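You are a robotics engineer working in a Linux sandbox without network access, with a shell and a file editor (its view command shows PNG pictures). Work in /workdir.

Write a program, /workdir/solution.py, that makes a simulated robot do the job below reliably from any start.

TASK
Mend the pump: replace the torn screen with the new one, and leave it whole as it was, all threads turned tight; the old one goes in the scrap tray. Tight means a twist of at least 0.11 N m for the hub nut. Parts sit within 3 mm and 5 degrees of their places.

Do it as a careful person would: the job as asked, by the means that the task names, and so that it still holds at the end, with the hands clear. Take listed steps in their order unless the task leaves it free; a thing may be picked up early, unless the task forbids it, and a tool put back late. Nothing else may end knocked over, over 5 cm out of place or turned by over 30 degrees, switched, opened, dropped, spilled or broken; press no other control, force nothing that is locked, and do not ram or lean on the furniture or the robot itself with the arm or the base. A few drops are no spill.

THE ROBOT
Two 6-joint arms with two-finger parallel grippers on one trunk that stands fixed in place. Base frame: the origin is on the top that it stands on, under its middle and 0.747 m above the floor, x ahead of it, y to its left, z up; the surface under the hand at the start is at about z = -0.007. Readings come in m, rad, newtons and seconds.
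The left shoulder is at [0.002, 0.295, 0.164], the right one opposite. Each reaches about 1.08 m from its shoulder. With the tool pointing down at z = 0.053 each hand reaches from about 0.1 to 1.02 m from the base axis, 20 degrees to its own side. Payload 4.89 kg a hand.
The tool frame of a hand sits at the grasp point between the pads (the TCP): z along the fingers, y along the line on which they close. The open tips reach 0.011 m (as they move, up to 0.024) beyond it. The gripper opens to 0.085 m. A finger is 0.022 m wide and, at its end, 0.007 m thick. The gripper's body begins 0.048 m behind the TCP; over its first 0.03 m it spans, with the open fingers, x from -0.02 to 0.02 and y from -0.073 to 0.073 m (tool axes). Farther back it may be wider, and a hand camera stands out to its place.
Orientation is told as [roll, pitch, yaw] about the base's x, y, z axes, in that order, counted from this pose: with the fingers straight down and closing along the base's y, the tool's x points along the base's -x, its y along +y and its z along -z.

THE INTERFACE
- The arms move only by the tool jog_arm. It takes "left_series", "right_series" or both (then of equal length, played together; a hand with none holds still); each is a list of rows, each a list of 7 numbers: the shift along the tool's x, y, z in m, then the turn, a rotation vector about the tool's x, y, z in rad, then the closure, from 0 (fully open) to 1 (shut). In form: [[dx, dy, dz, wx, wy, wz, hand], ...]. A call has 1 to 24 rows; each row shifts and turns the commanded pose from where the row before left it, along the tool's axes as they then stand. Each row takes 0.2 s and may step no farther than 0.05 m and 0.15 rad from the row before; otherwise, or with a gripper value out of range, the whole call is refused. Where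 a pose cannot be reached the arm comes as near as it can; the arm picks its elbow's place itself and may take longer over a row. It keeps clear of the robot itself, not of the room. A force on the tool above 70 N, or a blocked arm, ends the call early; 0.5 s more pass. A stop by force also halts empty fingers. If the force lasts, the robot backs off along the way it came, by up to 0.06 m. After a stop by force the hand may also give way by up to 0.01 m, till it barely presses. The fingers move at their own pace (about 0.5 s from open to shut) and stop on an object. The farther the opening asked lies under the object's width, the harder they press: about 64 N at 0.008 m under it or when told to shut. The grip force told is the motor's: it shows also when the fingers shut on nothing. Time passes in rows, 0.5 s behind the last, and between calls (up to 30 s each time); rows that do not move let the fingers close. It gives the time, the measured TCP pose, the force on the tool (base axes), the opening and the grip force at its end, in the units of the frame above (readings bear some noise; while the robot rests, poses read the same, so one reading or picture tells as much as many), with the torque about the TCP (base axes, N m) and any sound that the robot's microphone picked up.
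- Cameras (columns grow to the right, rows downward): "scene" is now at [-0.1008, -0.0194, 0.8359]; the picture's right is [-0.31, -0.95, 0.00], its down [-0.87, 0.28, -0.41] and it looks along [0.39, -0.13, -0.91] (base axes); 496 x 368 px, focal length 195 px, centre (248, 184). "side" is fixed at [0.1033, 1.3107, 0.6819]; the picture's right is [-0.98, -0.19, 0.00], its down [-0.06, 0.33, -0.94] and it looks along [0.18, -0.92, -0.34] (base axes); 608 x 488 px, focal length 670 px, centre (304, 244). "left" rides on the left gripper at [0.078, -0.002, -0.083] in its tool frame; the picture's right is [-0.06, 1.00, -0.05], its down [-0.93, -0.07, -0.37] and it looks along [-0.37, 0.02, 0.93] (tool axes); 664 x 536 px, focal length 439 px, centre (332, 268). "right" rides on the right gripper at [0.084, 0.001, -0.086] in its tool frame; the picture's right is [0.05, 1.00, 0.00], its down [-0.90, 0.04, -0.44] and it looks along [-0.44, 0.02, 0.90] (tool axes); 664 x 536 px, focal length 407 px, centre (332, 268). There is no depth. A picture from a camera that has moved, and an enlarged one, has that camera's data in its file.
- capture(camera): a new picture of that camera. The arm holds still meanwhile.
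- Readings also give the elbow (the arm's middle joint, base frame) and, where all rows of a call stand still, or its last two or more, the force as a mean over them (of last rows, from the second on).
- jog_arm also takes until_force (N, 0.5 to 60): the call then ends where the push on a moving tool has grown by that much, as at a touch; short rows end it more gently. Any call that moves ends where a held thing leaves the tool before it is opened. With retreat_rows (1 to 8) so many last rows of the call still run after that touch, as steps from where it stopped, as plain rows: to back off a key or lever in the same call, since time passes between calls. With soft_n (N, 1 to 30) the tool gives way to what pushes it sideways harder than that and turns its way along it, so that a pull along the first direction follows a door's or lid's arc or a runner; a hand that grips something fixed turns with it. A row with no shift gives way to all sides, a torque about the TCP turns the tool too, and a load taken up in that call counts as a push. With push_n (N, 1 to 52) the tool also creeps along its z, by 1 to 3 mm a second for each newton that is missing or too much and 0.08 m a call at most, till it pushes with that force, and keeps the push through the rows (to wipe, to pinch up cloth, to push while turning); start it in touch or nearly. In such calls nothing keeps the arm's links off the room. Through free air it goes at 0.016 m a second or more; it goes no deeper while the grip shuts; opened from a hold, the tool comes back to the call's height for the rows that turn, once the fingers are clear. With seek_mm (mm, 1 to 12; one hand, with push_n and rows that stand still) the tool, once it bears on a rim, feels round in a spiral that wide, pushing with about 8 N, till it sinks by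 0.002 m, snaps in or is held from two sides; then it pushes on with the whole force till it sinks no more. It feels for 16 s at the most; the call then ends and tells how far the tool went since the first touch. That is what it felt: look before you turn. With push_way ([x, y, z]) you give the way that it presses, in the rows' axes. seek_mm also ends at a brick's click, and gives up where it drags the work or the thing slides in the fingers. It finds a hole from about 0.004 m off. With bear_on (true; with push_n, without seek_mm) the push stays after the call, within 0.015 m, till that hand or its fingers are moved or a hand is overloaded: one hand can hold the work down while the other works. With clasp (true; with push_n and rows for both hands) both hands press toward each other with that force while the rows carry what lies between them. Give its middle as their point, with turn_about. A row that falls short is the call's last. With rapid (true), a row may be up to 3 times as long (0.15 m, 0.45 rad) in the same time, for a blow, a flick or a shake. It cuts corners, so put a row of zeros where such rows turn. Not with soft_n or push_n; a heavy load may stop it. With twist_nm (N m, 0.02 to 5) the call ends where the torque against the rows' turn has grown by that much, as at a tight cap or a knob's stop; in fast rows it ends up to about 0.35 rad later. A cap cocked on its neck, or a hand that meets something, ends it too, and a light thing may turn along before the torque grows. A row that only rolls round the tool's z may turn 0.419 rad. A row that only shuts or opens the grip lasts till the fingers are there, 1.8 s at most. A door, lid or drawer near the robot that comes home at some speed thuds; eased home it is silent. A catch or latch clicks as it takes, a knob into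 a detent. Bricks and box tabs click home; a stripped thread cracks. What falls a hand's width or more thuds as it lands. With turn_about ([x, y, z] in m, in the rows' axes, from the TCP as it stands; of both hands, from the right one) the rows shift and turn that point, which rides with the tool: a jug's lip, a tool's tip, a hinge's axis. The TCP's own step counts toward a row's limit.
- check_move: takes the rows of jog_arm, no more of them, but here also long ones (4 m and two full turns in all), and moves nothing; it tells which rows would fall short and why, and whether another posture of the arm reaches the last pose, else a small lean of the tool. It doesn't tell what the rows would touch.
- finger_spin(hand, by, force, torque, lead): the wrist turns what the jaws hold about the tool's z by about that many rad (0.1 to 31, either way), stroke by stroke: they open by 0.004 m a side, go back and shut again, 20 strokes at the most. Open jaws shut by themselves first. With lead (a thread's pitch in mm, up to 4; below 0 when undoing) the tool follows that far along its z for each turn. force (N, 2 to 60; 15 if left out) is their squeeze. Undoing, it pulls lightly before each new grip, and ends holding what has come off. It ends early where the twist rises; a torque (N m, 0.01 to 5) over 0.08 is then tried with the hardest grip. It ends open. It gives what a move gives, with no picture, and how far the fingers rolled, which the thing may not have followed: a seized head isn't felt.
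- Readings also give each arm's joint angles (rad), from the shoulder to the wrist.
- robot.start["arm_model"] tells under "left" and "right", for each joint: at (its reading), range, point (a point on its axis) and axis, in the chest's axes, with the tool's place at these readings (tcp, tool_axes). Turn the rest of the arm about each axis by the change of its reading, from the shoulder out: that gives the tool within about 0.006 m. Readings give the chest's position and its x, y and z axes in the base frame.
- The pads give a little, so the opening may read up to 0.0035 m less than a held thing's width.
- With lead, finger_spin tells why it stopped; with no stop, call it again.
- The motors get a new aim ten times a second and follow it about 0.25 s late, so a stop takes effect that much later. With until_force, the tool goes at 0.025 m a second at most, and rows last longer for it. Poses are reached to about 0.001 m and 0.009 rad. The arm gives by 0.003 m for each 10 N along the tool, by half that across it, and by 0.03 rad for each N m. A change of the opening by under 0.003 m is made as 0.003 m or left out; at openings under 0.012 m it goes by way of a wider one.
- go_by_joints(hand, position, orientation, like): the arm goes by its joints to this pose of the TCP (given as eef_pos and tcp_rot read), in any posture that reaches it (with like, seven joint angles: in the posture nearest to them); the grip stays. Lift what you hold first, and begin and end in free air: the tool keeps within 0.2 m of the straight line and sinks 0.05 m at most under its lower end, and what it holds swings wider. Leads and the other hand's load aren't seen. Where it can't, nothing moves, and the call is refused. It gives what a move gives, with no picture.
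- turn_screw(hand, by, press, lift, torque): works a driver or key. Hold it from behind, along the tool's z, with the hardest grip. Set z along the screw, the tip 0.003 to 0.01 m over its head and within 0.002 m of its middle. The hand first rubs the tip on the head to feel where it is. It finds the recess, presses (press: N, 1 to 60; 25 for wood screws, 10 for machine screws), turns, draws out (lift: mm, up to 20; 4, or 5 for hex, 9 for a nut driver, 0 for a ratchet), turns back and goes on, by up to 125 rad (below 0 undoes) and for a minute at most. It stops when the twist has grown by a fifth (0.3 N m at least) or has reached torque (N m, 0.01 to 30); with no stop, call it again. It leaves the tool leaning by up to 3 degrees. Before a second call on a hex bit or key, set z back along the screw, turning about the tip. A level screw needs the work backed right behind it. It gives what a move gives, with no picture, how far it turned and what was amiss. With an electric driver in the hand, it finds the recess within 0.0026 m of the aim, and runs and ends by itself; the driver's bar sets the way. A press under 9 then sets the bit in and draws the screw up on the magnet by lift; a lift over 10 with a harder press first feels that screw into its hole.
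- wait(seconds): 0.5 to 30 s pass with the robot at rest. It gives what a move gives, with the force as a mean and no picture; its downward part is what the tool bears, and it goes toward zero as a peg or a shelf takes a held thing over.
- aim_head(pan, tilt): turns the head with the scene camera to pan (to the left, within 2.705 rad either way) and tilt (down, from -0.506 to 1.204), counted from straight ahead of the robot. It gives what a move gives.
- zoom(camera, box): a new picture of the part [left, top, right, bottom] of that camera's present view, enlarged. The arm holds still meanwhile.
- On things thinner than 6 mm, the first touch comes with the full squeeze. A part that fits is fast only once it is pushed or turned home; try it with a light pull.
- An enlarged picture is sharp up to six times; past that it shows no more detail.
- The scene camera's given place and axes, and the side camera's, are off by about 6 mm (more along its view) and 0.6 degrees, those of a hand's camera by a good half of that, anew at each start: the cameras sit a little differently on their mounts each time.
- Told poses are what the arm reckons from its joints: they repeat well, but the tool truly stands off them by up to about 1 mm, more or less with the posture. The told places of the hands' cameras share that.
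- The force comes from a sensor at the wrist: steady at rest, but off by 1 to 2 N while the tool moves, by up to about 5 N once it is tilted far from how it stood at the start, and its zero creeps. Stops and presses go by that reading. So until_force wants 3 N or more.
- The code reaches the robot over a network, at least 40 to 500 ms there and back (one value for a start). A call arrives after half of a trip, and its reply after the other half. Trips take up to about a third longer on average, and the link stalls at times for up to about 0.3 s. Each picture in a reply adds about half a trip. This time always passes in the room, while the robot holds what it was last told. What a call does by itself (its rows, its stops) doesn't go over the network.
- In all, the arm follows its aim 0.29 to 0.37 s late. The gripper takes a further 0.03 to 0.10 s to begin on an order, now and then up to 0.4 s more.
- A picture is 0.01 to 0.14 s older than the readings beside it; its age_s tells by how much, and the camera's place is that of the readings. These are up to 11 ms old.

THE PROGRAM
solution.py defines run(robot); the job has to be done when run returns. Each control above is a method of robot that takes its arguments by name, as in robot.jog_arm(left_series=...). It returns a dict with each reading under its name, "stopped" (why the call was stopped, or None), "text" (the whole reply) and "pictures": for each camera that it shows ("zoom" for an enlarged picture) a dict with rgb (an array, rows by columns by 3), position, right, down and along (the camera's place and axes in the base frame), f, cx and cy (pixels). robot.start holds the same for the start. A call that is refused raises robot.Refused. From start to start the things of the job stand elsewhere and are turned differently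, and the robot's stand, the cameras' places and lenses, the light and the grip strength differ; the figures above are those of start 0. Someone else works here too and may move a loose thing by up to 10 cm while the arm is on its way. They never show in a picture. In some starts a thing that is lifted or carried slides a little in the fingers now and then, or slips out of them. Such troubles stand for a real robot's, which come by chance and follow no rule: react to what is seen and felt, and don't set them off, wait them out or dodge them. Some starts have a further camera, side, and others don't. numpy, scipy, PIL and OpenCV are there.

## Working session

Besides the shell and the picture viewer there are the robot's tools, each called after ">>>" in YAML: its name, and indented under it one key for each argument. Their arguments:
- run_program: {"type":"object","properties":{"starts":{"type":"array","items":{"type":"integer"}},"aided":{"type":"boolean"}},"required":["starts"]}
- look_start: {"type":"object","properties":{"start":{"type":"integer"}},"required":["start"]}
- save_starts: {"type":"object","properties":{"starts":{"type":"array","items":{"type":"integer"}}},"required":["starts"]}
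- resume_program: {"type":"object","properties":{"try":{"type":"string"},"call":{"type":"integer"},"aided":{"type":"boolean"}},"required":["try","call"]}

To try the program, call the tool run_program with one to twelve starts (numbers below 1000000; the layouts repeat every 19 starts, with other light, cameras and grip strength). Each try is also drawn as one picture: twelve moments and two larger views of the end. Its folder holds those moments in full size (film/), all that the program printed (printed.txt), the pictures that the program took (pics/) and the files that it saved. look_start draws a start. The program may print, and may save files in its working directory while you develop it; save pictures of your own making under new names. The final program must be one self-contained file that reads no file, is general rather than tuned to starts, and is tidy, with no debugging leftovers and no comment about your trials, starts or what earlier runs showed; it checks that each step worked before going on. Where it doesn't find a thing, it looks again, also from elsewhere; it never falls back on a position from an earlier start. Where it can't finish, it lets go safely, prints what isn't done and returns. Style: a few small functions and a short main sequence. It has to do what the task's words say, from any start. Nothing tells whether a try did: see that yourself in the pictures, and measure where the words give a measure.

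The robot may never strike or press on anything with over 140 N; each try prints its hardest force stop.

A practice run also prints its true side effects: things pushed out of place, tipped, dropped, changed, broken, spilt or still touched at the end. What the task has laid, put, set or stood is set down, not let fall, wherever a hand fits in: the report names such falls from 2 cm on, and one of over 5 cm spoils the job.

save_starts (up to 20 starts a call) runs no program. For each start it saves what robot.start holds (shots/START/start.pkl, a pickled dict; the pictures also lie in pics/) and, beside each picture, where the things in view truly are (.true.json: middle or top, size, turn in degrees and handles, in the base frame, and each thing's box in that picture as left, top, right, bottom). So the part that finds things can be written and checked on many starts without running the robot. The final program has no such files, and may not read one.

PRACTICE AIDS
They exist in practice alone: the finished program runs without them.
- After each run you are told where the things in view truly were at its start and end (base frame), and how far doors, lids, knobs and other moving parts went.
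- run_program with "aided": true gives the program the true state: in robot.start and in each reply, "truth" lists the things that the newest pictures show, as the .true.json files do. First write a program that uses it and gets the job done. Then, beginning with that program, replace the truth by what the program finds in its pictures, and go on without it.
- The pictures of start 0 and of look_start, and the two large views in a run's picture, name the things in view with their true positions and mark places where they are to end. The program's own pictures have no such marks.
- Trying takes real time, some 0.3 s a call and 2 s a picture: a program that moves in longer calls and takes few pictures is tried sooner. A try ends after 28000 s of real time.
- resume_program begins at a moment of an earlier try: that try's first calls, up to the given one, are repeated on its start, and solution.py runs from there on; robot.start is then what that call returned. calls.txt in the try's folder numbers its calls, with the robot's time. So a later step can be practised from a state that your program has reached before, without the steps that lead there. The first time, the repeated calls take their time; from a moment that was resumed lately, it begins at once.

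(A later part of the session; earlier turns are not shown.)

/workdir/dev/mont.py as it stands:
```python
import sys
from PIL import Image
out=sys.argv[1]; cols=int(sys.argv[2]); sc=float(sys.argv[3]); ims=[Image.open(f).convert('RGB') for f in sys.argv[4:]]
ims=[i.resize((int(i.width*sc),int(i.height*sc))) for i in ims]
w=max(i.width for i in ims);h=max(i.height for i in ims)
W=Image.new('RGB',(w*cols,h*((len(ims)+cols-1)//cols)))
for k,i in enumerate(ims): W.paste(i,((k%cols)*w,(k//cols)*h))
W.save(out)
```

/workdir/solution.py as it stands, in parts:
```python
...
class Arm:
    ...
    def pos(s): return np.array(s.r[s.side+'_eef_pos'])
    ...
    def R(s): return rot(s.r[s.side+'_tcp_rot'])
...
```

View /workdir/m.png

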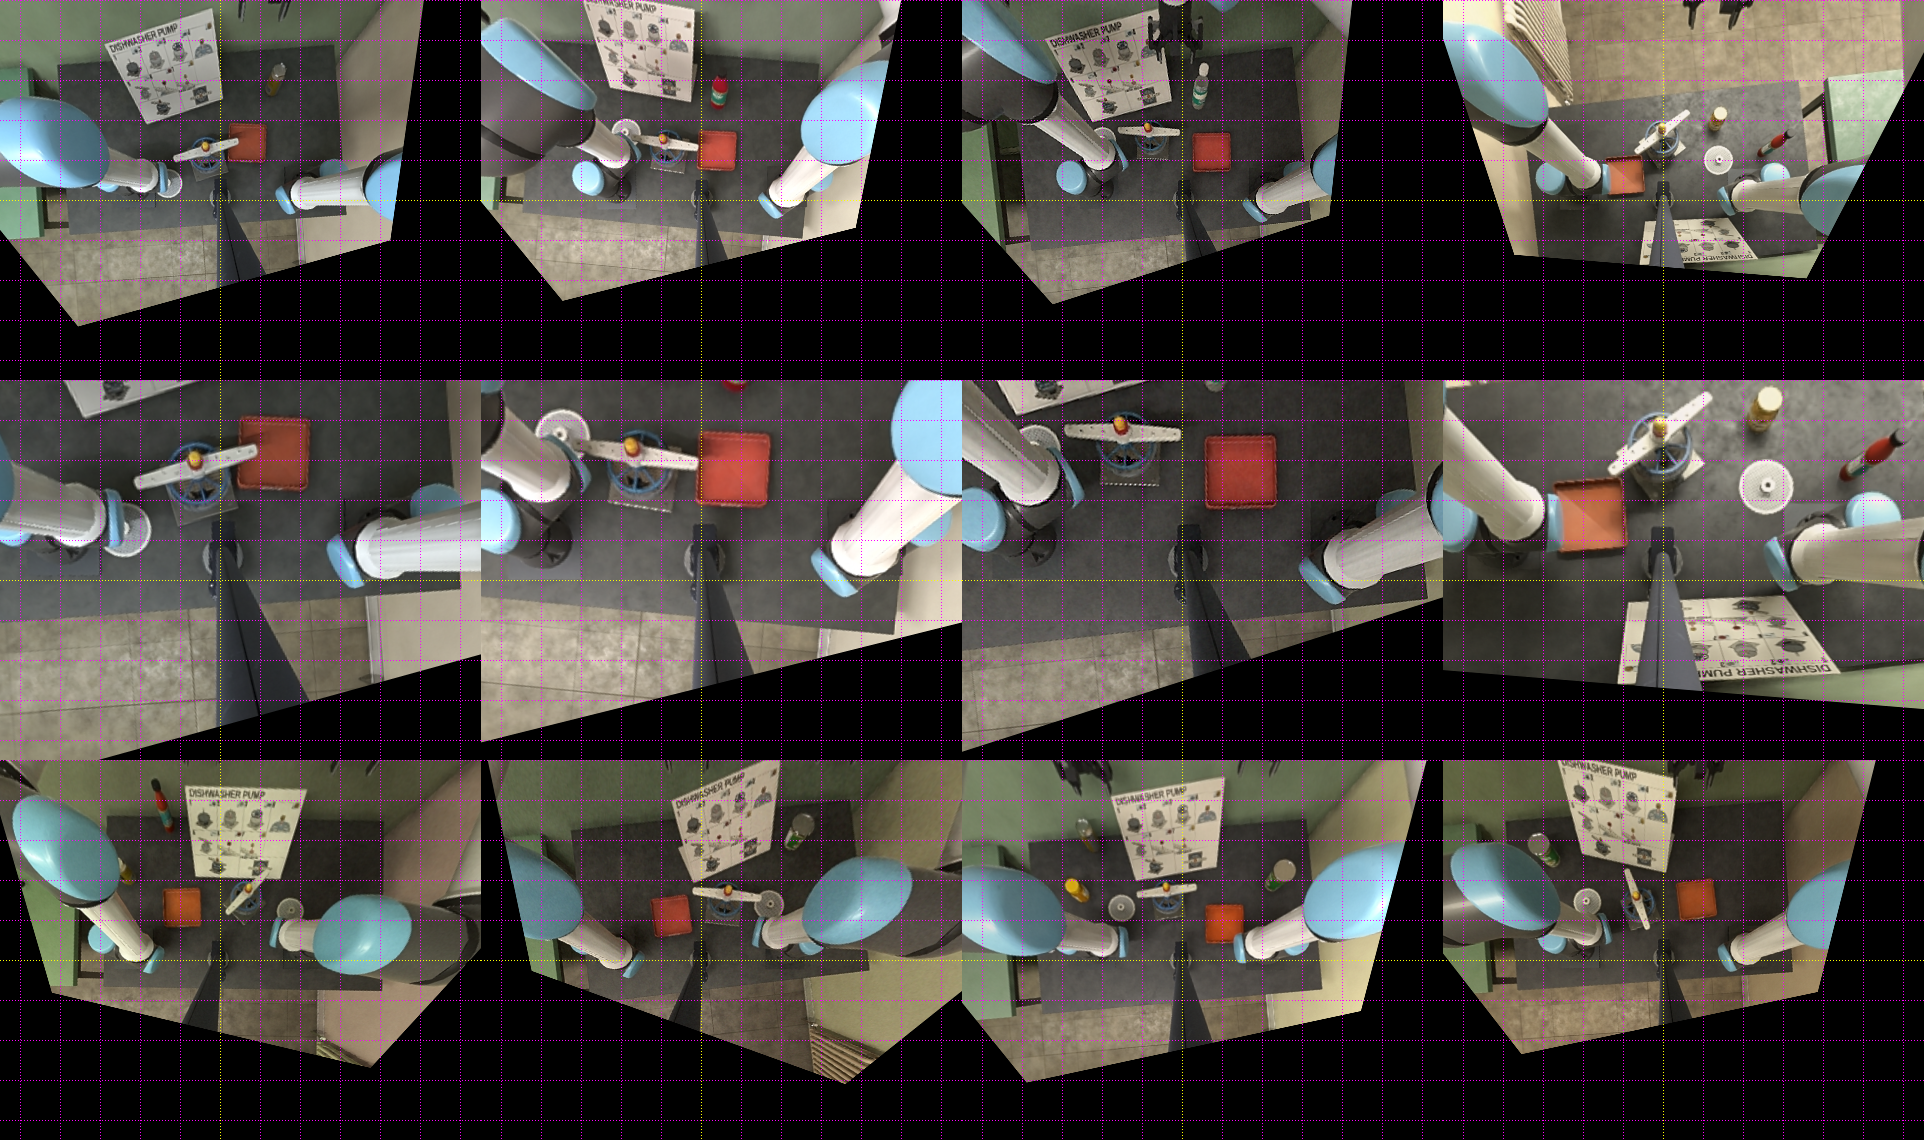

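```bash
cd /workdir; cat > dev/lib1.py <<'E'
import numpy as np, pickle, time
from scipy.spatial.transform import Rotation
DOWN=np.diag([-1.,1,-1])
UP=np.array([0,0,1.])
def attitude(yaw,lean=0.0): return Rotation.from_euler('ZY',[yaw,lean]).as_matrix()@DOWN
class Hand:
    def __init__(s,robot,side):
        s.robot,s.side,s.reply=robot,side,robot.start
        s.base=np.array(robot.start['arm_model'][side]['point'][0][:2]) if 'arm_model' in robot.start else np.array([0.06,0.42 if side=='left' else -0.42])
        s.closure=1.0 if s.read('grasp_force')>5 else float(np.clip(1-s.read('width')/0.085,0,1))
        s.sync()
    def read(s,k): return np.array(s.reply[f'{s.side}_{k}'])
    def sync(s):
        s.pos=s.read('eef_pos'); _,s.lean,s.yaw=s.read('tcp_rot')
        if abs(s.lean)<0.01: s.lean=0.0
    def jog(s,rows,**k):
        for i in range(0,len(rows),24):
            s.reply=s.robot.jog_arm(**{s.side+'_series':[[*map(float,r),s.closure] for r in rows[i:i+24]]},**k)
            if s.reply['stopped']: break
    def go(s,pos=None,yaw=None,lean=None,step=0.048,**k):
        a=np.r_[s.pos,s.yaw,s.lean]
        b=np.r_[s.pos if pos is None else pos,s.yaw if yaw is None else yaw,s.lean if lean is None else lean]
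        d=b-a
        roll=not d[[0,1,2,4]].any() and s.lean==0
        n=int(max(np.linalg.norm(d[:3])/step,np.linalg.norm(d[3:])/(k.pop('turn',0.41) if roll else 0.145)))+1
        rows=[]
        for i in range(n):
            A,B=attitude(*(a+d*i/n)[3:]),attitude(*(a+d*(i+1)/n)[3:])
            rows.append(np.round(np.r_[A.T@d[:3]/n,Rotation.from_matrix(A.T@B).as_rotvec()],9))
        s.pos,s.yaw,s.lean=b[:3],b[3],b[4]
        s.jog(rows,**k)
    def grip(s,w):
        s.closure=float(np.clip(1-w/0.085,0,1)); s.jog([np.zeros(6)])
    def show(s,tag='',*names):
        r=s.reply
        print(tag,'t',r['clock'],'pos',s.read('eef_pos'),'err',np.round((s.read('eef_pos')-s.pos)*1e3,1),'rot',s.read('tcp_rot'),'F',s.read('contact_force'),'T',s.read('torque'),'w',s.read('width'),s.read('grasp_force'),r['stopped'] or '')
        extra(r); tr(r,*names)
def truth(r,name):
    for t in r['truth']:
        if t['name']==name: return t
def extra(r):
    for l in r['text'].split('\n'):
        k=l.replace('left','right')
        if not any(k.startswith(x) for x in ('right_mean','right joints allow','right_eef','right_tcp','right_joint ','right_elbow','chest','head','clock','right_width','right_grasp','right_torque','right_contact','stopped in')): print('    |',l)
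def tr(r,*names):
    for n in names:
        t=truth(r,n)
        if t: print('    >',n,t['centre'],t['yaw'],t['tilt'],t['foot_top_z'])
E
cat dev/lib1.py > solution.py; cat >> solution.py <<'E'
def run(robot):
    h=Hand(robot,'right'); l=Hand(robot,'left')
    l.go([0.45,0.35,0.4])
    c=np.array([0.2944,-0.1206])
    def snap(): robot.capture(camera='right')
    def zoom(): robot.zoom(camera='right',box=[200,250,464,470])
    h.go([*c,0.22]); h.show('above')
    for i in range(6):
        h.go(h.pos+[0.00025,0,0]); h.show('x')
    for i in range(6):
        h.go(h.pos-[0.00025,0,0]); h.show('x')
    h.grip(0.0)
    h.go([*c,0.176],step=0.004); h.show('touch cap')
    h.go([*c,0.22]); h.grip(0.05)
    def lay(name,xy,foot,w):
        h.go([*h.pos[:2],0.205],step=0.02); h.show('lifted',name); zoom()
        h.go([*xy,0.205]); h.go([*xy,0.03]); h.go([*xy,-0.007+foot-0.0015],step=0.004); h.show('down',name)
        h.grip(w); h.show('open',name); h.go([*xy,0.1]); snap(); h.go([*xy,0.205]); h.go([*c,0.205]); h.show('back'); snap()
    h.go([*c,0.138+0.0255],step=0.02); h.grip(0); h.show('grip')
    lay('spindle cap',(0.38,-0.26),0.0255,0.05)
    y0=np.radians(11+22.5-135)
    h.go(yaw=y0); h.go([*c,0.1205+0.0255],step=0.02)
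    for i in range(12):
        h.grip(0.022); h.go(h.pos+UP*0.003); h.go(yaw=y0+7*np.pi/4); h.show('stroke','hub nut')
        if h.read('contact_force')[2]>-2.5: break
        z=h.read('eef_pos')[2]
        h.go([*c,z]); h.grip(0.042); h.go(yaw=y0)
    h.go([*c,0.19],step=0.01); h.go(yaw=np.radians(11))
    lay('hub nut',(0.15,-0.13),0.0255,0.065)
    h.go([*c,0.101+0.0255],step=0.02); h.grip(0); h.show('grip')
    lay('spray arm',(0.36,-0.475),0.0255,0.065)
    h.go([*c,0.0875+0.0255],step=0.02); h.grip(0); h.show('grip')
    lay('bearing ring',(0.12,-0.05),0.0255,0.06)
    h.go([*c,0.068+0.0315],step=0.02); h.grip(0); h.show('grip')
    lay('filter guard',(0.54,-0.38),0.0315,0.06)
    robot.zoom(camera='right',box=[200,150,464,370])
    h.go([c[0]-0.1,c[1],0.13]); snap()
    h.go([c[0]-0.1,c[1],0.205]); h.go([*c,0.205])
    h.go([*c,0.051+0.0315],step=0.02);h.show('pre'); h.grip(0); h.show('grip','torn screen')
    h.go([*c,0.205],step=0.02); h.show('lifted','torn screen'); snap()
E
```

```text
(no output)
```

>>> run_program:
  starts: [0]
  aided: true

```text
start 0: the program ran to its end; ended at 212 s after 145 calls; force stops 1, the hardest at 122 N; side effects: wash pump is still touched; picture: runs/008_start0/film.png
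truly, at the start (base frame, m): pump housing middle [0.295, -0.122, 0.07], turned -169.0 degrees; new screen middle [0.256, -0.363, 0.001], turned 129.0 degrees; filter guard middle [0.295, -0.121, 0.078], turned -169.0 degrees; bearing ring middle [0.295, -0.121, 0.094], turned -169.0 degrees; spray arm middle [0.295, -0.121, 0.11], turned -169.0 degrees; hub nut middle [0.295, -0.121, 0.128], turned -169.0 degrees; spindle cap middle [0.295, -0.121, 0.148], turned -169.0 degrees; torn screen middle [0.295, -0.121, 0.06], turned -169.0 degrees; scrap tray top [0.231, 0.128, -0.003], turned -84.0 degrees; leaflet middle [0.563, -0.075, 0.128], turned -73.0 degrees; cereal box middle [0.381, -0.657, 0.133], turned -99.0 degrees
truly, at the end (base frame, m): pump housing middle [0.295, -0.121, 0.192], turned -168.0 degrees; new screen middle [0.256, -0.363, 0.001], turned 129.0 degrees; filter guard middle [0.507, -0.407, 0.002], turned -168.0 degrees; bearing ring middle [0.13, -0.03, -0.001], turned -168.0 degrees; spray arm middle [0.318, -0.481, 0.002], turned -162.0 degrees; hub nut middle [0.149, -0.113, 0.0], turned -63.0 degrees; spindle cap middle [0.38, -0.26, 0.003], turned -168.0 degrees; torn screen middle [0.295, -0.12, 0.182], turned -168.0 degrees; scrap tray top [0.231, 0.128, -0.003], turned -84.0 degrees; leaflet middle [0.563, -0.075, 0.128], turned -73.0 degrees; scrap tray middle [0.231, 0.128, 0.005], turned -84.0 degrees
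   -0.002  0.077] F [-0.6 -0.4 -1.4] T [ 0.05 -0.1  -0.01] w 0.03 63.3 
    > bearing ring [0.294, -0.121, 0.186] -168.0 0 [0.18, 0.193]
down t 178.3 pos [ 0.1291 -0.0299  0.018 ] err [ 9.1 20.1  1. ] rot [ 0.    -0.002  0.077] F [-1.2 -1.5  5. ] T [-0.06 -0.1  -0.01] w 0.03 63.7 
    > bearing ring [0.13, -0.03, -0.001] -168.0 0 [-0.007, 0.006]
open t 179.9 pos [ 0.1292 -0.0298  0.0179] err [ 9.2 20.2  0.9] rot [ 0.    -0.002  0.077] F [-0.4  0.   0.1] T [-0.01 -0.06  0.  ] w 0.0596 0.1 
    > bearing ring [0.13, -0.03, -0.001] -168.0 0 [-0.007, 0.006]
back t 184.1 pos [ 0.294  -0.1205  0.2045] err [-0.4  0.1 -0.5] rot [0.003 0.002 0.077] F [ 0.  -0.2 -0.7] T [ 0.   -0.02  0.  ] w 0.0596 0.0 
grip t 187.9 pos [ 0.2944 -0.1201  0.0988] err [ 0.   0.5 -0.7] rot [ 0.    -0.002  0.077] F [-0.4 -0.9  0.4] T [ 0.1  -0.07  0.01] w 0.0356 64.2 
lifted t 189.9 pos [ 0.2939 -0.1206  0.2044] err [-0.5  0.  -0.6] rot [ 0.002 -0.003  0.077] F [-0.5 -0.4 -1.1] T [ 0.05 -0.08 -0.01] w 0.0356 63.6 
    > filter guard [0.294, -0.121, 0.183] -168.0 0 [0.174, 0.193]
down t 195.1 pos [ 0.5071 -0.4072  0.0231] err [-32.9 -27.2   0.1] rot [ 0.    -0.002  0.077] F [-0.7  0.3  1.3] T [-0.02 -0.13  0.03] w 0.0356 63.6 
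    > filter guard [0.507, -0.407, 0.002] -168.0 0 [-0.007, 0.012]
open t 196.2 pos [ 0.5072 -0.4072  0.0222] err [-32.8 -27.2  -0.8] rot [ 0.    -0.002  0.077] F [-0.8 -0.7 -0.1] T [ 0.1  -0.13  0.  ] w 0.0605 0.0 
    > filter guard [0.507, -0.407, 0.002] -168.0 0 [-0.007, 0.012]
back t 201.2 pos [ 0.2934 -0.1207  0.2044] err [-1.  -0.1 -0.6] rot [-0.004 -0.005  0.075] F [-0.1 -0.7 -0.3] T [ 0.1  -0.03  0.  ] w 0.0605 0.0 
pre t 207.7 pos [ 0.2945 -0.1202  0.0986] err [ 0.1  0.4 16.1] rot [ 0.002 -0.004  0.077] F [0. 0. 0.] T [-0.02 -0.01  0.01] w 0.0605 0.1 stopped in row 7 (right hand): the force on the tool passed its limit at 122 N (the readings are from after the stop); the commanded pose is now the measured one
    | stops so far: 1, the hardest at 122 N
grip t 209.3 pos [ 0.2945 -0.1204  0.0986] err [ 0.1  0.2 16.1] rot [ 0.    -0.002  0.075] F [ 0.6 -1.6 -0.5] T [0.03 0.04 0.13] w 0.0132 63.8 
    | stops so far: 1, the hardest at 122 N
    > torn screen [0.295, -0.121, 0.06] -168.0 0 [0.051, 0.068]
lifted t 211.4 pos [ 0.2945 -0.1203  0.2214] err [ 0.1  0.3 16.4] rot [ 0.002 -0.002  0.077] F [ -0.5   0.2 -25. ] T [-0.01 -0.1  -0.01] w 0.0132 64.3 
    | stops so far: 1, the hardest at 122 N
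    > torn screen [0.295, -0.12, 0.182] -168.0 0 [0.173, 0.191]
```

```bash
cd /workdir; d=$(ls -d runs/* | tail -1); cat $d/printed.txt | tr -s ' ' | head -75;  python3 dev/mont.py m.png 5 0.6 $(ls $d/pics/*.png | grep -v /000_)
```

```text
above t 4.6 pos [ 0.2939 -0.1208 0.2196] err [-0.5 -0.2 -0.4] rot [-0.002 -0.002 0.002] F [-0.6 -0.7 0.7] T [ 0.1 -0.09 -0.01] w 0.0851 0.0 
x t 5.6 pos [ 0.2943 -0.1209 0.2199] err [-0.3 -0.3 -0.1] rot [0. 0. 0.002] F [-0.4 -0.7 0.4] T [ 0.09 -0.06 0. ] w 0.0851 0.1 
x t 6.5 pos [ 0.2943 -0.1209 0.2198] err [-0.6 -0.3 -0.2] rot [0. 0. 0.002] F [-0.4 -0.6 0.4] T [ 0.08 -0.08 0. ] w 0.0851 0.0 
x t 7.5 pos [ 0.2951 -0.1211 0.2198] err [-0. -0.5 -0.2] rot [0. 0. 0.002] F [-0.3 -0.4 0.3] T [ 0.04 -0.05 0.01] w 0.0851 0.0 
x t 8.4 pos [ 0.2951 -0.1212 0.2198] err [-0.3 -0.6 -0.2] rot [0. 0. 0.002] F [-0.2 -0.4 0.2] T [ 0.05 -0.05 0. ] w 0.0851 0.0 
x t 9.3 pos [ 0.2951 -0.1212 0.2198] err [-0.5 -0.6 -0.2] rot [0. 0. 0.002] F [-0.4 -0.5 0.3] T [ 0.05 -0.06 0. ] w 0.0851 0.1 
x t 10.3 pos [ 0.2951 -0.1212 0.2198] err [-0.8 -0.6 -0.2] rot [0. 0. 0.002] F [-0.4 -0.2 0.2] T [ 0.02 -0.07 0.01] w 0.0851 0.1 
x t 11.2 pos [ 0.2951 -0.1212 0.2198] err [-0.5 -0.6 -0.2] rot [0. 0. 0.002] F [-0.3 -0.4 0.3] T [ 0.05 -0.05 0. ] w 0.0851 0.0 
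x t 12.2 pos [ 0.2951 -0.1212 0.2198] err [-0.3 -0.6 -0.2] rot [0. 0. 0.002] F [-0.4 -0.4 0.4] T [ 0.06 -0.06 0. ] w 0.0851 0.0 
x t 13.1 pos [ 0.2951 -0.1212 0.2198] err [-0. -0.6 -0.2] rot [0. 0. 0.002] F [-0.5 -0.3 0.4] T [ 0.03 -0.07 0.01] w 0.0851 0.0 
x t 14.1 pos [ 0.2951 -0.1212 0.2198] err [ 0.2 -0.6 -0.2] rot [0. 0. 0.002] F [-0.4 -0.5 0.5] T [ 0.06 -0.07 0. ] w 0.0851 0.1 
x t 15.0 pos [ 0.2942 -0.1209 0.2198] err [-0.4 -0.3 -0.2] rot [0. 0. 0.002] F [ 0. -0.7 0.2] T [0.08 0. 0.01] w 0.0851 0.1 
x t 15.9 pos [ 0.2943 -0.1208 0.2198] err [-0.1 -0.2 -0.2] rot [0. 0. 0.002] F [-0.1 -0.7 0.4] T [ 0.08 -0.02 0. ] w 0.0851 0.0 
touch cap t 20.6 pos [ 0.2944 -0.1206 0.1813] err [0. 0. 5.3] rot [ 0. -0.002 0.002] F [-4.5 -2.6 16.4] T [-0.03 -0.06 0. ] w 0.0 54.0 
grip t 25.4 pos [ 0.2943 -0.1204 0.163 ] err [-0.1 0.2 -0.5] rot [0. 0. 0.002] F [-0.8 0.7 0.9] T [ 0.01 -0.11 -0.01] w 0.0204 63.8 
lifted t 26.7 pos [ 0.2944 -0.1206 0.2047] err [ 0. 0. -0.3] rot [0. 0. 0.002] F [-0.7 0.2 -0.7] T [-0.04 -0.11 -0.01] w 0.0204 63.8 
 | heard: pop
 > spindle cap [0.294, -0.121, 0.189] -168.0 0 [0.179, 0.199]
down t 31.5 pos [ 0.3799 -0.2602 0.0178] err [-0.1 -0.2 0.8] rot [ 0. -0.002 0.002] F [-1.9 -0.4 4.5] T [ 0. -0.08 -0.01] w 0.0204 64.0 
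 > spindle cap [0.38, -0.26, 0.003] -168.0 0 [-0.007, 0.013]
open t 33.1 pos [ 0.3799 -0.2602 0.0178] err [-0.1 -0.2 0.8] rot [0. 0. 0.002] F [-0.6 -0.2 -0.3] T [ 0.03 -0.09 0.01] w 0.0501 0.0 
 > spindle cap [0.38, -0.26, 0.003] -168.0 0 [-0.007, 0.013]
back t 37.3 pos [ 0.2942 -0.1212 0.2044] err [-0.2 -0.6 -0.6] rot [-0.004 -0.004 0.002] F [-0.5 -0.6 -0.1] T [ 0.08 -0.07 0. ] w 0.0501 0.2 
stroke t 46.4 pos [ 0.2939 -0.1207 0.1466] err [-0.5 -0.1 -2.4] rot [-2.000e-03 0.000e+00 -2.674e+00] F [-0.9 0. -6.9] T [ 0.02 -0.13 -0.03] w 0.0297 49.7 
 | right hand out of reach, approached as far as the arm can: row 14 (row 14: joint 6 at its end (1 is at the shoulder); short by 0.001 m and 0.122 rad)
 > hub nut [0.294, -0.121, 0.129] 139.0 0 [0.121, 0.136]
stroke t 57.7 pos [ 0.2945 -0.1202 0.1467] err [ 0.1 0.4 -2.9] rot [ 0. 0. -2.672] F [-0.8 -0.2 -7.4] T [ 0.07 -0.12 -0.05] w 0.0297 50.6 
 > hub nut [0.294, -0.121, 0.13] 94.0 0 [0.123, 0.137]
stroke t 69.0 pos [ 0.2941 -0.1206 0.1471] err [-0.3 0. -2.6] rot [ 4.000e-03 -2.000e-03 -2.678e+00] F [-0.7 -0.5 -7.2] T [ 0.11 -0.12 -0.04] w 0.0297 49.9 
 > hub nut [0.294, -0.121, 0.131] 49.0 0 [0.124, 0.138]
stroke t 80.2 pos [ 0.2942 -0.1205 0.1478] err [-0.2 0.1 -2.3] rot [ 3.000e-03 -2.000e-03 -2.674e+00] F [-0.4 -0.7 -7.5] T [ 0.12 -0.11 -0.03] w 0.0297 50.5 
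 > hub nut [0.294, -0.121, 0.132] 4.0 0 [0.125, 0.139]
stroke t 91.5 pos [ 0.2946 -0.1203 0.1483] err [ 0.2 0.3 -2.5] rot [ 0.003 0.004 -2.67 ] F [ 2.4 -0.7 -7.1] T [ 0.01 -0.06 -0.04] w 0.0297 50.5 
 > hub nut [0.294, -0.121, 0.133] -41.0 0 [0.126, 0.14]
stroke t 102.7 pos [ 0.2946 -0.1206 0.1489] err [ 0.2 0. -2.4] rot [ 0.000e+00 2.000e-03 -2.676e+00] F [-0.1 0.7 -6.6] T [-0.04 -0.07 -0.04] w 0.0297 49.6 
 > hub nut [0.294, -0.121, 0.134] -86.0 0 [0.127, 0.141]
stroke t 114.0 pos [ 0.2941 -0.1204 0.149 ] err [-0.3 0.2 -2.9] rot [ 3.000e-03 -2.000e-03 -2.672e+00] F [-0.4 -0.3 -6.9] T [ 0.08 -0.06 -0.03] w 0.0297 50.0 
 > hub nut [0.294, -0.121, 0.135] -131.0 0 [0.128, 0.142]
stroke t 125.2 pos [ 0.2942 -0.1205 0.1493] err [-0.2 0.1 -2.7] rot [ 0. 0. -2.674] F [ 0. 0. -6.8] T [ 0. -0.02 -0.02] w 0.0297 50.7 
 > hub nut [0.294, -0.121, 0.136] -176.0 0 [0.129, 0.143]
stroke t 136.5 pos [ 0.2943 -0.1201 0.1516] err [-0.1 0.5 -0.7] rot [ 0.000e+00 2.000e-03 -2.672e+00] F [-1. -1.1 -0.5] T [ 0.03 -0.07 -0.01] w 0.0297 50.1 
 > hub nut [0.295, -0.12, 0.138] 139.0 0 [0.131, 0.146]
lifted t 141.5 pos [ 0.2944 -0.1203 0.2041] err [ 0. 0.3 -0.9] rot [ 0.002 -0.002 0.077] F [-0.8 -0.4 -0.2] T [ 0.05 -0.13 -0.01] w 0.0297 50.4 
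 > hub nut [0.294, -0.12, 0.191] -63.0 0 [0.184, 0.198]
down t 146.4 pos [ 0.1498 -0.1129 0.0162] err [-0.2 17.1 -0.8] rot [ 0. -0.002 0.077] F [-0.7 0.3 0.6] T [-0.06 -0.08 -0.01] w 0.0297 50.0 
 > hub nut [0.15, -0.113, 0.003] -63.0 0 [-0.004, 0.01]
open t 147.6 pos [ 0.1497 -0.113 0.0161] err [-0.3 17. -0.9] rot [ 0. -0.002 0.077] F [-0.7 -0.1 0. ] T [ 0.01 -0.11 0. ] w 0.0652 0.1 
 > hub nut [0.149, -0.113, 0.0] -63.0 0 [-0.007, 0.007]
back t 151.8 pos [ 0.2943 -0.1207 0.2041] err [-0.1 -0.1 -0.9] rot [0.002 0.002 0.077] F [-0.8 -0.6 0.1] T [ 0.07 -0.13 -0.01] w 0.0652 0.1 
grip t 155.3 pos [ 0.2943 -0.1208 0.1262] err [-0.1 -0.2 -0.3] rot [ 0. -0.002 0.077] F [ 0.4 -0.9 0.1] T [0.11 0.05 0.01] w 0.0431 63.3 
lifted t 156.8 pos [ 0.294 -0.1206 0.2044] err [-0.4 0. -0.6] rot [ 0. -0.002 0.077] F [-0.3 -0.8 -1.7] T [ 0.12 -0.05 0. ] w 0.0431 63.9 
 > spray arm [0.295, -0.121, 0.188] -167.0 0 [0.179, 0.198]
down t 162.4 pos [ 0.3177 -0.4806 0.0182] err [-42.3 -5.6 1.2] rot [ 0. -0.002 0.077] F [-0.9 0.4 3.6] T [-0.04 0.02 -0.02] w 0.0423 59.6 
 > spray arm [0.318, -0.481, 0.002] -162.0 0 [-0.007, 0.012]
open t 163.6 pos [ 0.3181 -0.4806 0.0167] err [-41.9 -5.6 -0.3] rot [ 0. -0.002 0.077] F [-0.6 -0.7 0.1] T [ 0.09 -0.09 0. ] w 0.0652 0.0 
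 > spray arm [0.318, -0.481, 0.002] -162.0 0 [-0.007, 0.012]
back t 168.5 pos [ 0.2939 -0.1204 0.2041] err [-0.5 0.2 -0.9] rot [-0.005 -0.002 0.077] F [-0.4 -0.4 -0.4] T [ 0.06 -0.07 0. ] w 0.0652 0.0 
grip t 171.8 pos [ 0.294 -0.1206 0.1125] err [-0.4 0. -0.5] rot [ 0. -0.002 0.077] F [ 0.1 -0.2 0.6] T [0.03 0. 0.01] w 0.03 63.3 
lifted t 173.5 pos [ 0.2937 -0.1204 0.205 ] err [-0.7 0.2 0. ] rot [ 0. -0.002 0.077] F [-0.6 -0.4 -1.4] T [ 0.05 -0.1 -0.01] w 0.03 63.3 
 > bearing ring [0.294, -0.121, 0.186] -168.0 0 [0.18, 0.193]
down t 178.3 pos [ 0.1291 -0.0299 0.018 ] err [ 9.1 20.1 1. ] rot [ 0. -0.002 0.077] F [-1.2 -1.5 5. ] T [-0.06 -0.1 -0.01] w 0.03 63.7 
 > bearing ring [0.13, -0.03, -0.001] -168.0 0 [-0.007, 0.006]
open t 179.9 pos [ 0.1292 -0.0298 0.0179] err [ 9.2 20.2 0.9] rot [ 0. -0.002 0.077] F [-0.4 0. 0.1] T [-0.01 -0.06 0. ] w 0.0596 0.1 
 > bearing ring [0.13, -0.03, -0.001] -168.0 0 [-0.007, 0.006]
back t 184.1 pos [ 0.294 -0.1205 0.2045] err [-0.4 0.1 -0.5] rot [0.003 0.002 0.077] F [ 0. -0.2 -0.7] T [ 0. -0.02 0. ] w 0.0596 0.0 
grip t 187.9 pos [ 0.2944 -0.1201 0.0988] err [ 0. 0.5 -0.7] rot [ 0. -0.002 0.077] F [-0.4 -0.9 0.4] T [ 0.1 -0.07 0.01] w 0.0356 64.2 
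lifted t 189.9 pos [ 0.2939 -0.1206 0.2044] err [-0.5 0. -0.6] rot [ 0.002 -0.003 0.077] F [-0.5 -0.4 -1.1] T [ 0.05 -0.08 -0.01] w 0.0356 63.6 
 > filter guard [0.294, -0.121, 0.183] -168.0 0 [0.174, 0.193]
down t 195.1 pos [ 0.5071 -0.4072 0.0231] err [-32.9 -27.2 0.1] rot [ 0. -0.002 0.077] F [-0.7 0.3 1.3] T [-0.02 -0.13 0.03] w 0.0356 63.6 
 > filter guard [0.507, -0.407, 0.002] -168.0 0 [-0.007, 0.012]
open t 196.2 pos [ 0.5072 -0.4072 0.0222] err [-32.8 -27.2 -0.8] rot [ 0. -0.002 0.077] F [-0.8 -0.7 -0.1] T [ 0.1 -0.13 0. ] w 0.0605 0.0 
 > filter guard [0.507, -0.407, 0.002] -168.0 0 [-0.007, 0.012]
back t 201.2 pos [ 0.2934 -0.1207 0.2044] err [-1. -0.1 -0.6] rot [-0.004 -0.005 0.075] F [-0.1 -0.7 -0.3] T [ 0.1 -0.03 0. ] w 0.0605 0.0 
pre t 207.7 pos [ 0.2945 -0.1202 0.0986] err [ 0.1 0.4 16.1] rot [ 0.002 -0.004 0.077] F [0. 0. 0.] T [-0.02 -0.01 0.01] w 0.0605 0.1 stopped in row 7 (right hand): the force on the tool passed its limit at 122 N (the readings are from after the stop); the commanded pose is now the measured one
 | stops so far: 1, the hardest at 122 N
```

View /workdir/m.png

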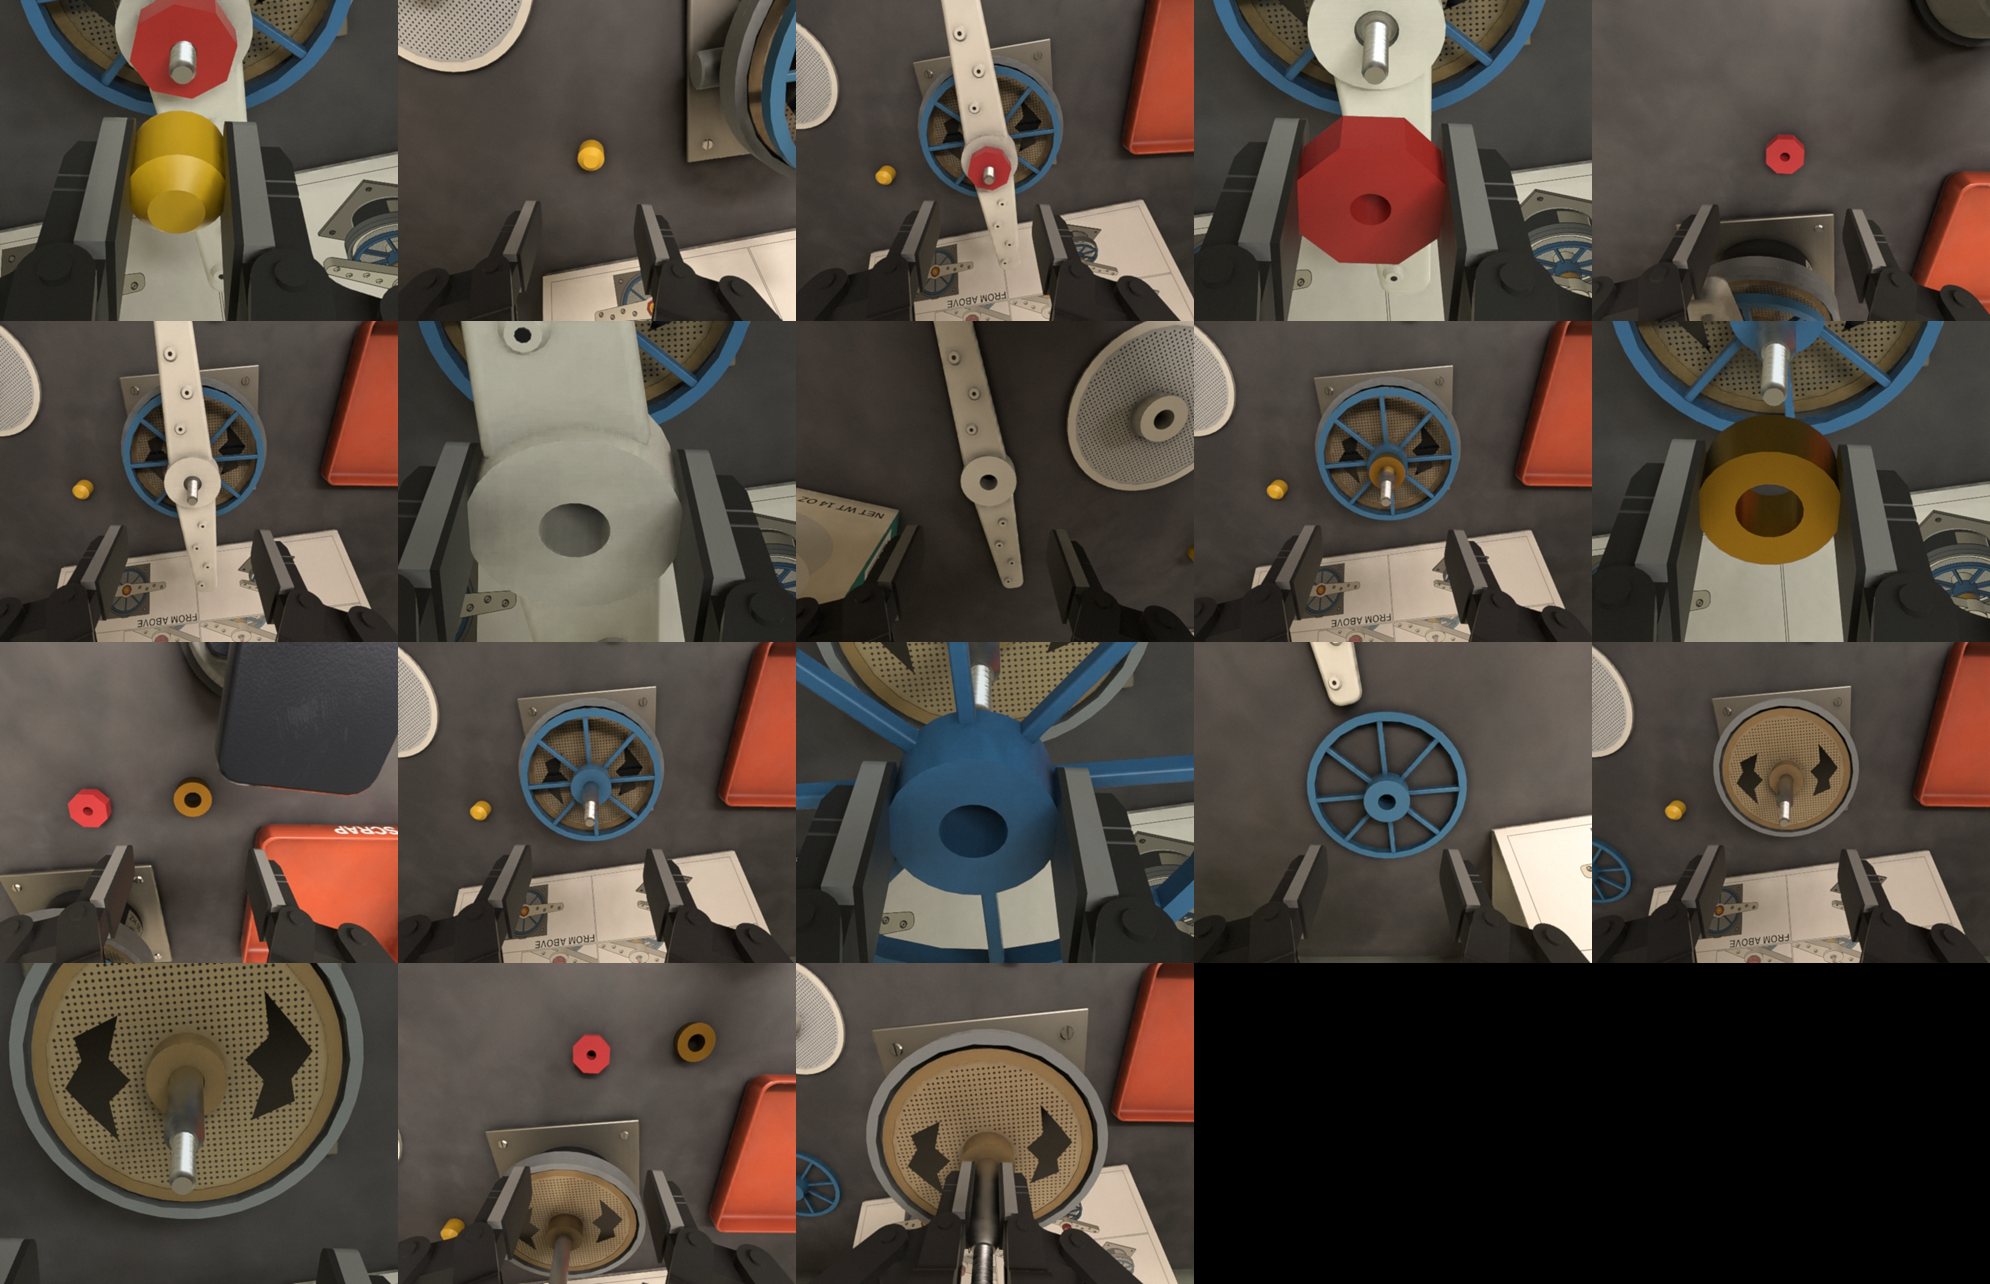

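```bash
cd /workdir; tail -12 runs/008_start0/calls.txt; python3 - <<'E'
import pickle,numpy as np
from scipy.spatial.transform import Rotation as R
A=[]
for s in range(59):
    S=pickle.load(open(f'shots/{s}/start.pkl','rb'))
    for h in('left','right'):
        p=S['pictures'][h];M=R.from_euler('xyz',S[h+'_tcp_rot']).as_matrix()@np.diag([-1,1,-1])
        A.append([*(M.T@(p['position']-S[h+'_eef_pos'])),*(M.T@p['along']),(M.T@p['right'])[0],p['f'],*S[h+'_tcp_rot'],*S[h+'_eef_pos'],*p['rgb'].shape[:2]])
A=np.array(A);np.set_printoptions(precision=3,suppress=True,linewidth=200);print(A.min(0));print(A.max(0))
E
cat dev/lib1.py > solution.py; cat >> solution.py <<'E'
def run(robot):
    h=Hand(robot,'right'); h.closure=0.3
    c=np.array([0.2944,-0.1206]); T=-0.007
    def snap(): robot.capture(camera='right')
    def tcp(xy,z,yaw,lean):
        off=0.006 if lean else 0
        return np.array([xy[0]-off*np.cos(yaw),xy[1]-off*np.sin(yaw),z+0.0237*np.cos(lean)+0.011*np.sin(lean)])
    def take(name,xy,z,yaw,lean,w):
        h.go(tcp(xy,0.18,yaw,lean),yaw,lean); h.grip(w); snap()
        if z<0.03: h.go(tcp(xy,0.04,yaw,lean)); snap()
        h.go(tcp(xy,z,yaw,lean),step=0.01,until_force=6); h.show('at',name)
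        h.grip(0); h.show('grip',name); snap()
        h.go(tcp(xy,0.18,yaw,lean),step=0.02); h.show('lift',name,'pump housing')
    def put(name,xy,z,yaw,lean,w):
        h.go(tcp(xy,0.18,yaw,lean),yaw,lean)
        if z<0.03: h.go(tcp(xy,0.04,yaw,lean))
        else: h.go(tcp(xy,0.16,yaw,lean))
        snap()
        h.go(tcp(xy,z-0.002,yaw,lean),step=0.01,until_force=8); h.show('down',name,'pump housing')
        h.sync() if h.reply['stopped'] else None
        h.yaw,h.lean=yaw,lean
        h.grip(w); h.show('open',name)
        h.go(tcp(xy,0.18,yaw,lean),step=0.03); h.show('up',name)
    take('torn screen',c,0.051+0.0055,0.9,0.55,0.05)
    put('torn screen',(0.231,0.128),-0.003+0.0055,1.2,0.55,0.05)
    take('new screen',(0.256,-0.363),T+0.0055,0.28,0.55,0.05)
    put('new screen',c,0.051+0.0055,0.9,0.55,0.05)
    take('filter guard',(0.5072,-0.4072),T+0.008,0.0,0.55,0.055)
    put('filter guard',c,0.068+0.008,0.0,0.55,0.055)
    take('bearing ring',(0.1293,-0.0298),T+0.0015,0.0,0,0.05)
    put('bearing ring',c,0.0875+0.0015,0.0,0,0.05)
    take('spray arm',(0.318,-0.4806),T+0.0015,np.radians(18),0,0.065)
    put('spray arm',c,0.101+0.0015,np.radians(11),0,0.065)
    take('hub nut',(0.1495,-0.113),T+0.0015,np.radians(-63+22.5+45),0,0.05)
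    h.go(tcp(c,0.18,0,0),0.0,0); h.show('over')
E
```

```text
134 198.9 s jog_arm
135 201.2 s jog_arm
136 201.3 s capture
137 201.5 s zoom
138 202.9 s jog_arm
139 203.0 s capture
140 204.2 s jog_arm
141 205.6 s jog_arm
142 207.7 s jog_arm
143 209.3 s jog_arm
144 211.4 s jog_arm
145 211.5 s capture
[  0.074  -0.005  -0.086  -0.506  -0.071   0.861  -0.118 397.8    -0.002  -0.002  -0.004   0.27   -0.542   0.272 536.    664.   ]
[  0.087   0.007  -0.078  -0.349   0.07    0.937   0.106 503.4     0.004   0.002   0.002   0.654   0.628   0.458 536.    664.   ]
```

>>> resume_program:
  try: "008_start0"
  call: 135
  aided: true

```text
start 0: the program ran to its end; ended at 322 s after 83 calls; force stops 1, the hardest at 98 N; side effects: scrap tray was pushed out of place; wash nut is still touched; wash bearing was dropped, not set down; picture: runs/009_start0/film.png
truly, at the start (base frame, m): pump housing middle [0.295, -0.122, 0.07], turned -169.0 degrees; new screen middle [0.256, -0.363, 0.001], turned 129.0 degrees; filter guard middle [0.295, -0.121, 0.078], turned -169.0 degrees; bearing ring middle [0.295, -0.121, 0.094], turned -169.0 degrees; spray arm middle [0.295, -0.121, 0.11], turned -169.0 degrees; hub nut middle [0.295, -0.121, 0.128], turned -169.0 degrees; spindle cap middle [0.295, -0.121, 0.148], turned -169.0 degrees; torn screen middle [0.295, -0.121, 0.06], turned -169.0 degrees; scrap tray top [0.231, 0.128, -0.003], turned -84.0 degrees; leaflet middle [0.563, -0.075, 0.128], turned -73.0 degrees; cereal box middle [0.381, -0.657, 0.133], turned -99.0 degrees
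truly, at the end (base frame, m): pump housing middle [0.215, 0.055, 0.07], turned 168.0 degrees; new screen middle [0.27, -0.362, 0.001], turned 130.0 degrees; filter guard middle [0.515, -0.407, 0.002], turned -168.0 degrees; bearing ring middle [0.293, -0.11, -0.001], turned -163.0 degrees; spray arm middle [0.294, -0.203, 0.002], turned -166.0 degrees; hub nut middle [0.295, -0.12, 0.185], turned -68.0 degrees; spindle cap middle [0.38, -0.26, 0.003], turned -168.0 degrees; torn screen middle [0.215, 0.056, 0.06], turned -166.0 degrees; scrap tray top [0.221, 0.228, -0.003], turned -97.0 degrees; leaflet middle [0.563, -0.075, 0.128], turned -73.0 degrees; scrap tray middle [0.221, 0.228, 0.005], turned -97.0 degrees
s so far: 1, the hardest at 98 N
    > spray arm [0.318, -0.481, 0.002] -162.0 0 [-0.007, 0.012]
grip t 296.9 pos [ 0.3158 -0.4822  0.0299] err [-2.2 -1.6 11.7] rot [-0.012  0.003  0.314] F [-0.2  0.   0.1] T [ 0.01 -0.03  0.  ] w 0.0437 63.2 
    | stops so far: 1, the hardest at 98 N
    > spray arm [0.319, -0.482, 0.002] -162.0 0 [-0.007, 0.012]
lift t 299.8 pos [ 0.3155 -0.4791  0.2157] err [-2.5  1.5 12. ] rot [-0.012  0.003  0.314] F [-0.9  0.2 -0.1] T [-0.03 -0.14  0.  ] w 0.0437 63.5 
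    | stops so far: 1, the hardest at 98 N
    > spray arm [0.318, -0.479, 0.188] -162.0 0 [0.179, 0.198]
    > pump housing [0.215, 0.055, 0.07] 168.0 0 [-0.007, 0.147]
down t 306.4 pos [ 0.2932 -0.1208  0.1307] err [-1.2 -0.2  6.5] rot [-0.015  0.005  0.188] F [-0.7  0.2  0.1] T [-0.01 -0.12  0.01] w 0.0437 63.7 
    | stops so far: 1, the hardest at 98 N
    > spray arm [0.296, -0.121, 0.103] -169.0 0 [0.093, 0.113]
    > pump housing [0.215, 0.055, 0.07] 168.0 0 [-0.007, 0.147]
open t 307.5 pos [ 0.2933 -0.1208  0.1307] err [-1.1 -0.2  6.5] rot [-0.015  0.005  0.188] F [-0.8  0.3  1. ] T [-0.03 -0.12  0.01] w 0.0652 0.0 
    | heard: thud
    | stops so far: 1, the hardest at 98 N
    > spray arm [0.294, -0.203, 0.002] -166.0 0 [-0.007, 0.012]
up t 308.8 pos [ 0.2937 -0.1194  0.2105] err [-0.7  1.2  6.8] rot [-0.016  0.003  0.187] F [ 0.  -0.1 -0.8] T [ 0.01 -0.01 -0.01] w 0.0652 0.0 
    | stops so far: 1, the hardest at 98 N
    > spray arm [0.294, -0.203, 0.002] -166.0 0 [-0.007, 0.012]
at t 315.7 pos [ 0.1484 -0.1141  0.025 ] err [-1.1 -1.1  6.8] rot [-0.015  0.002  0.072] F [-0.9 -0.3  0.1] T [ 0.04 -0.14  0.  ] w 0.0501 0.1 
    | stops so far: 1, the hardest at 98 N
    > hub nut [0.149, -0.113, 0.0] -63.0 0 [-0.007, 0.007]
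grip t 317.1 pos [ 0.1484 -0.1141  0.025 ] err [-1.1 -1.1  6.8] rot [-0.015  0.002  0.072] F [-0.9 -0.4  0.2] T [ 0.04 -0.12  0.  ] w 0.0297 64.3 
    | stops so far: 1, the hardest at 98 N
    > hub nut [0.149, -0.115, 0.0] -63.0 0 [-0.007, 0.007]
lift t 320.0 pos [ 0.149  -0.1119  0.2107] err [-0.5  1.1  7. ] rot [-0.015  0.002  0.072] F [-0.7  0.1 -0.8] T [-0.01 -0.1  -0.01] w 0.0297 63.5 
    | stops so far: 1, the hardest at 98 N
    > hub nut [0.149, -0.112, 0.186] -63.0 0 [0.178, 0.193]
    > pump housing [0.215, 0.055, 0.07] 168.0 0 [-0.007, 0.147]
over t 321.5 pos [ 0.2945 -0.1192  0.2107] err [0.1 1.4 7. ] rot [-0.019 -0.002 -0.007] F [-1. -1.  0.] T [ 0.13 -0.17  0.  ] w 0.0297 63.8 
    | stops so far: 1, the hardest at 98 N
```

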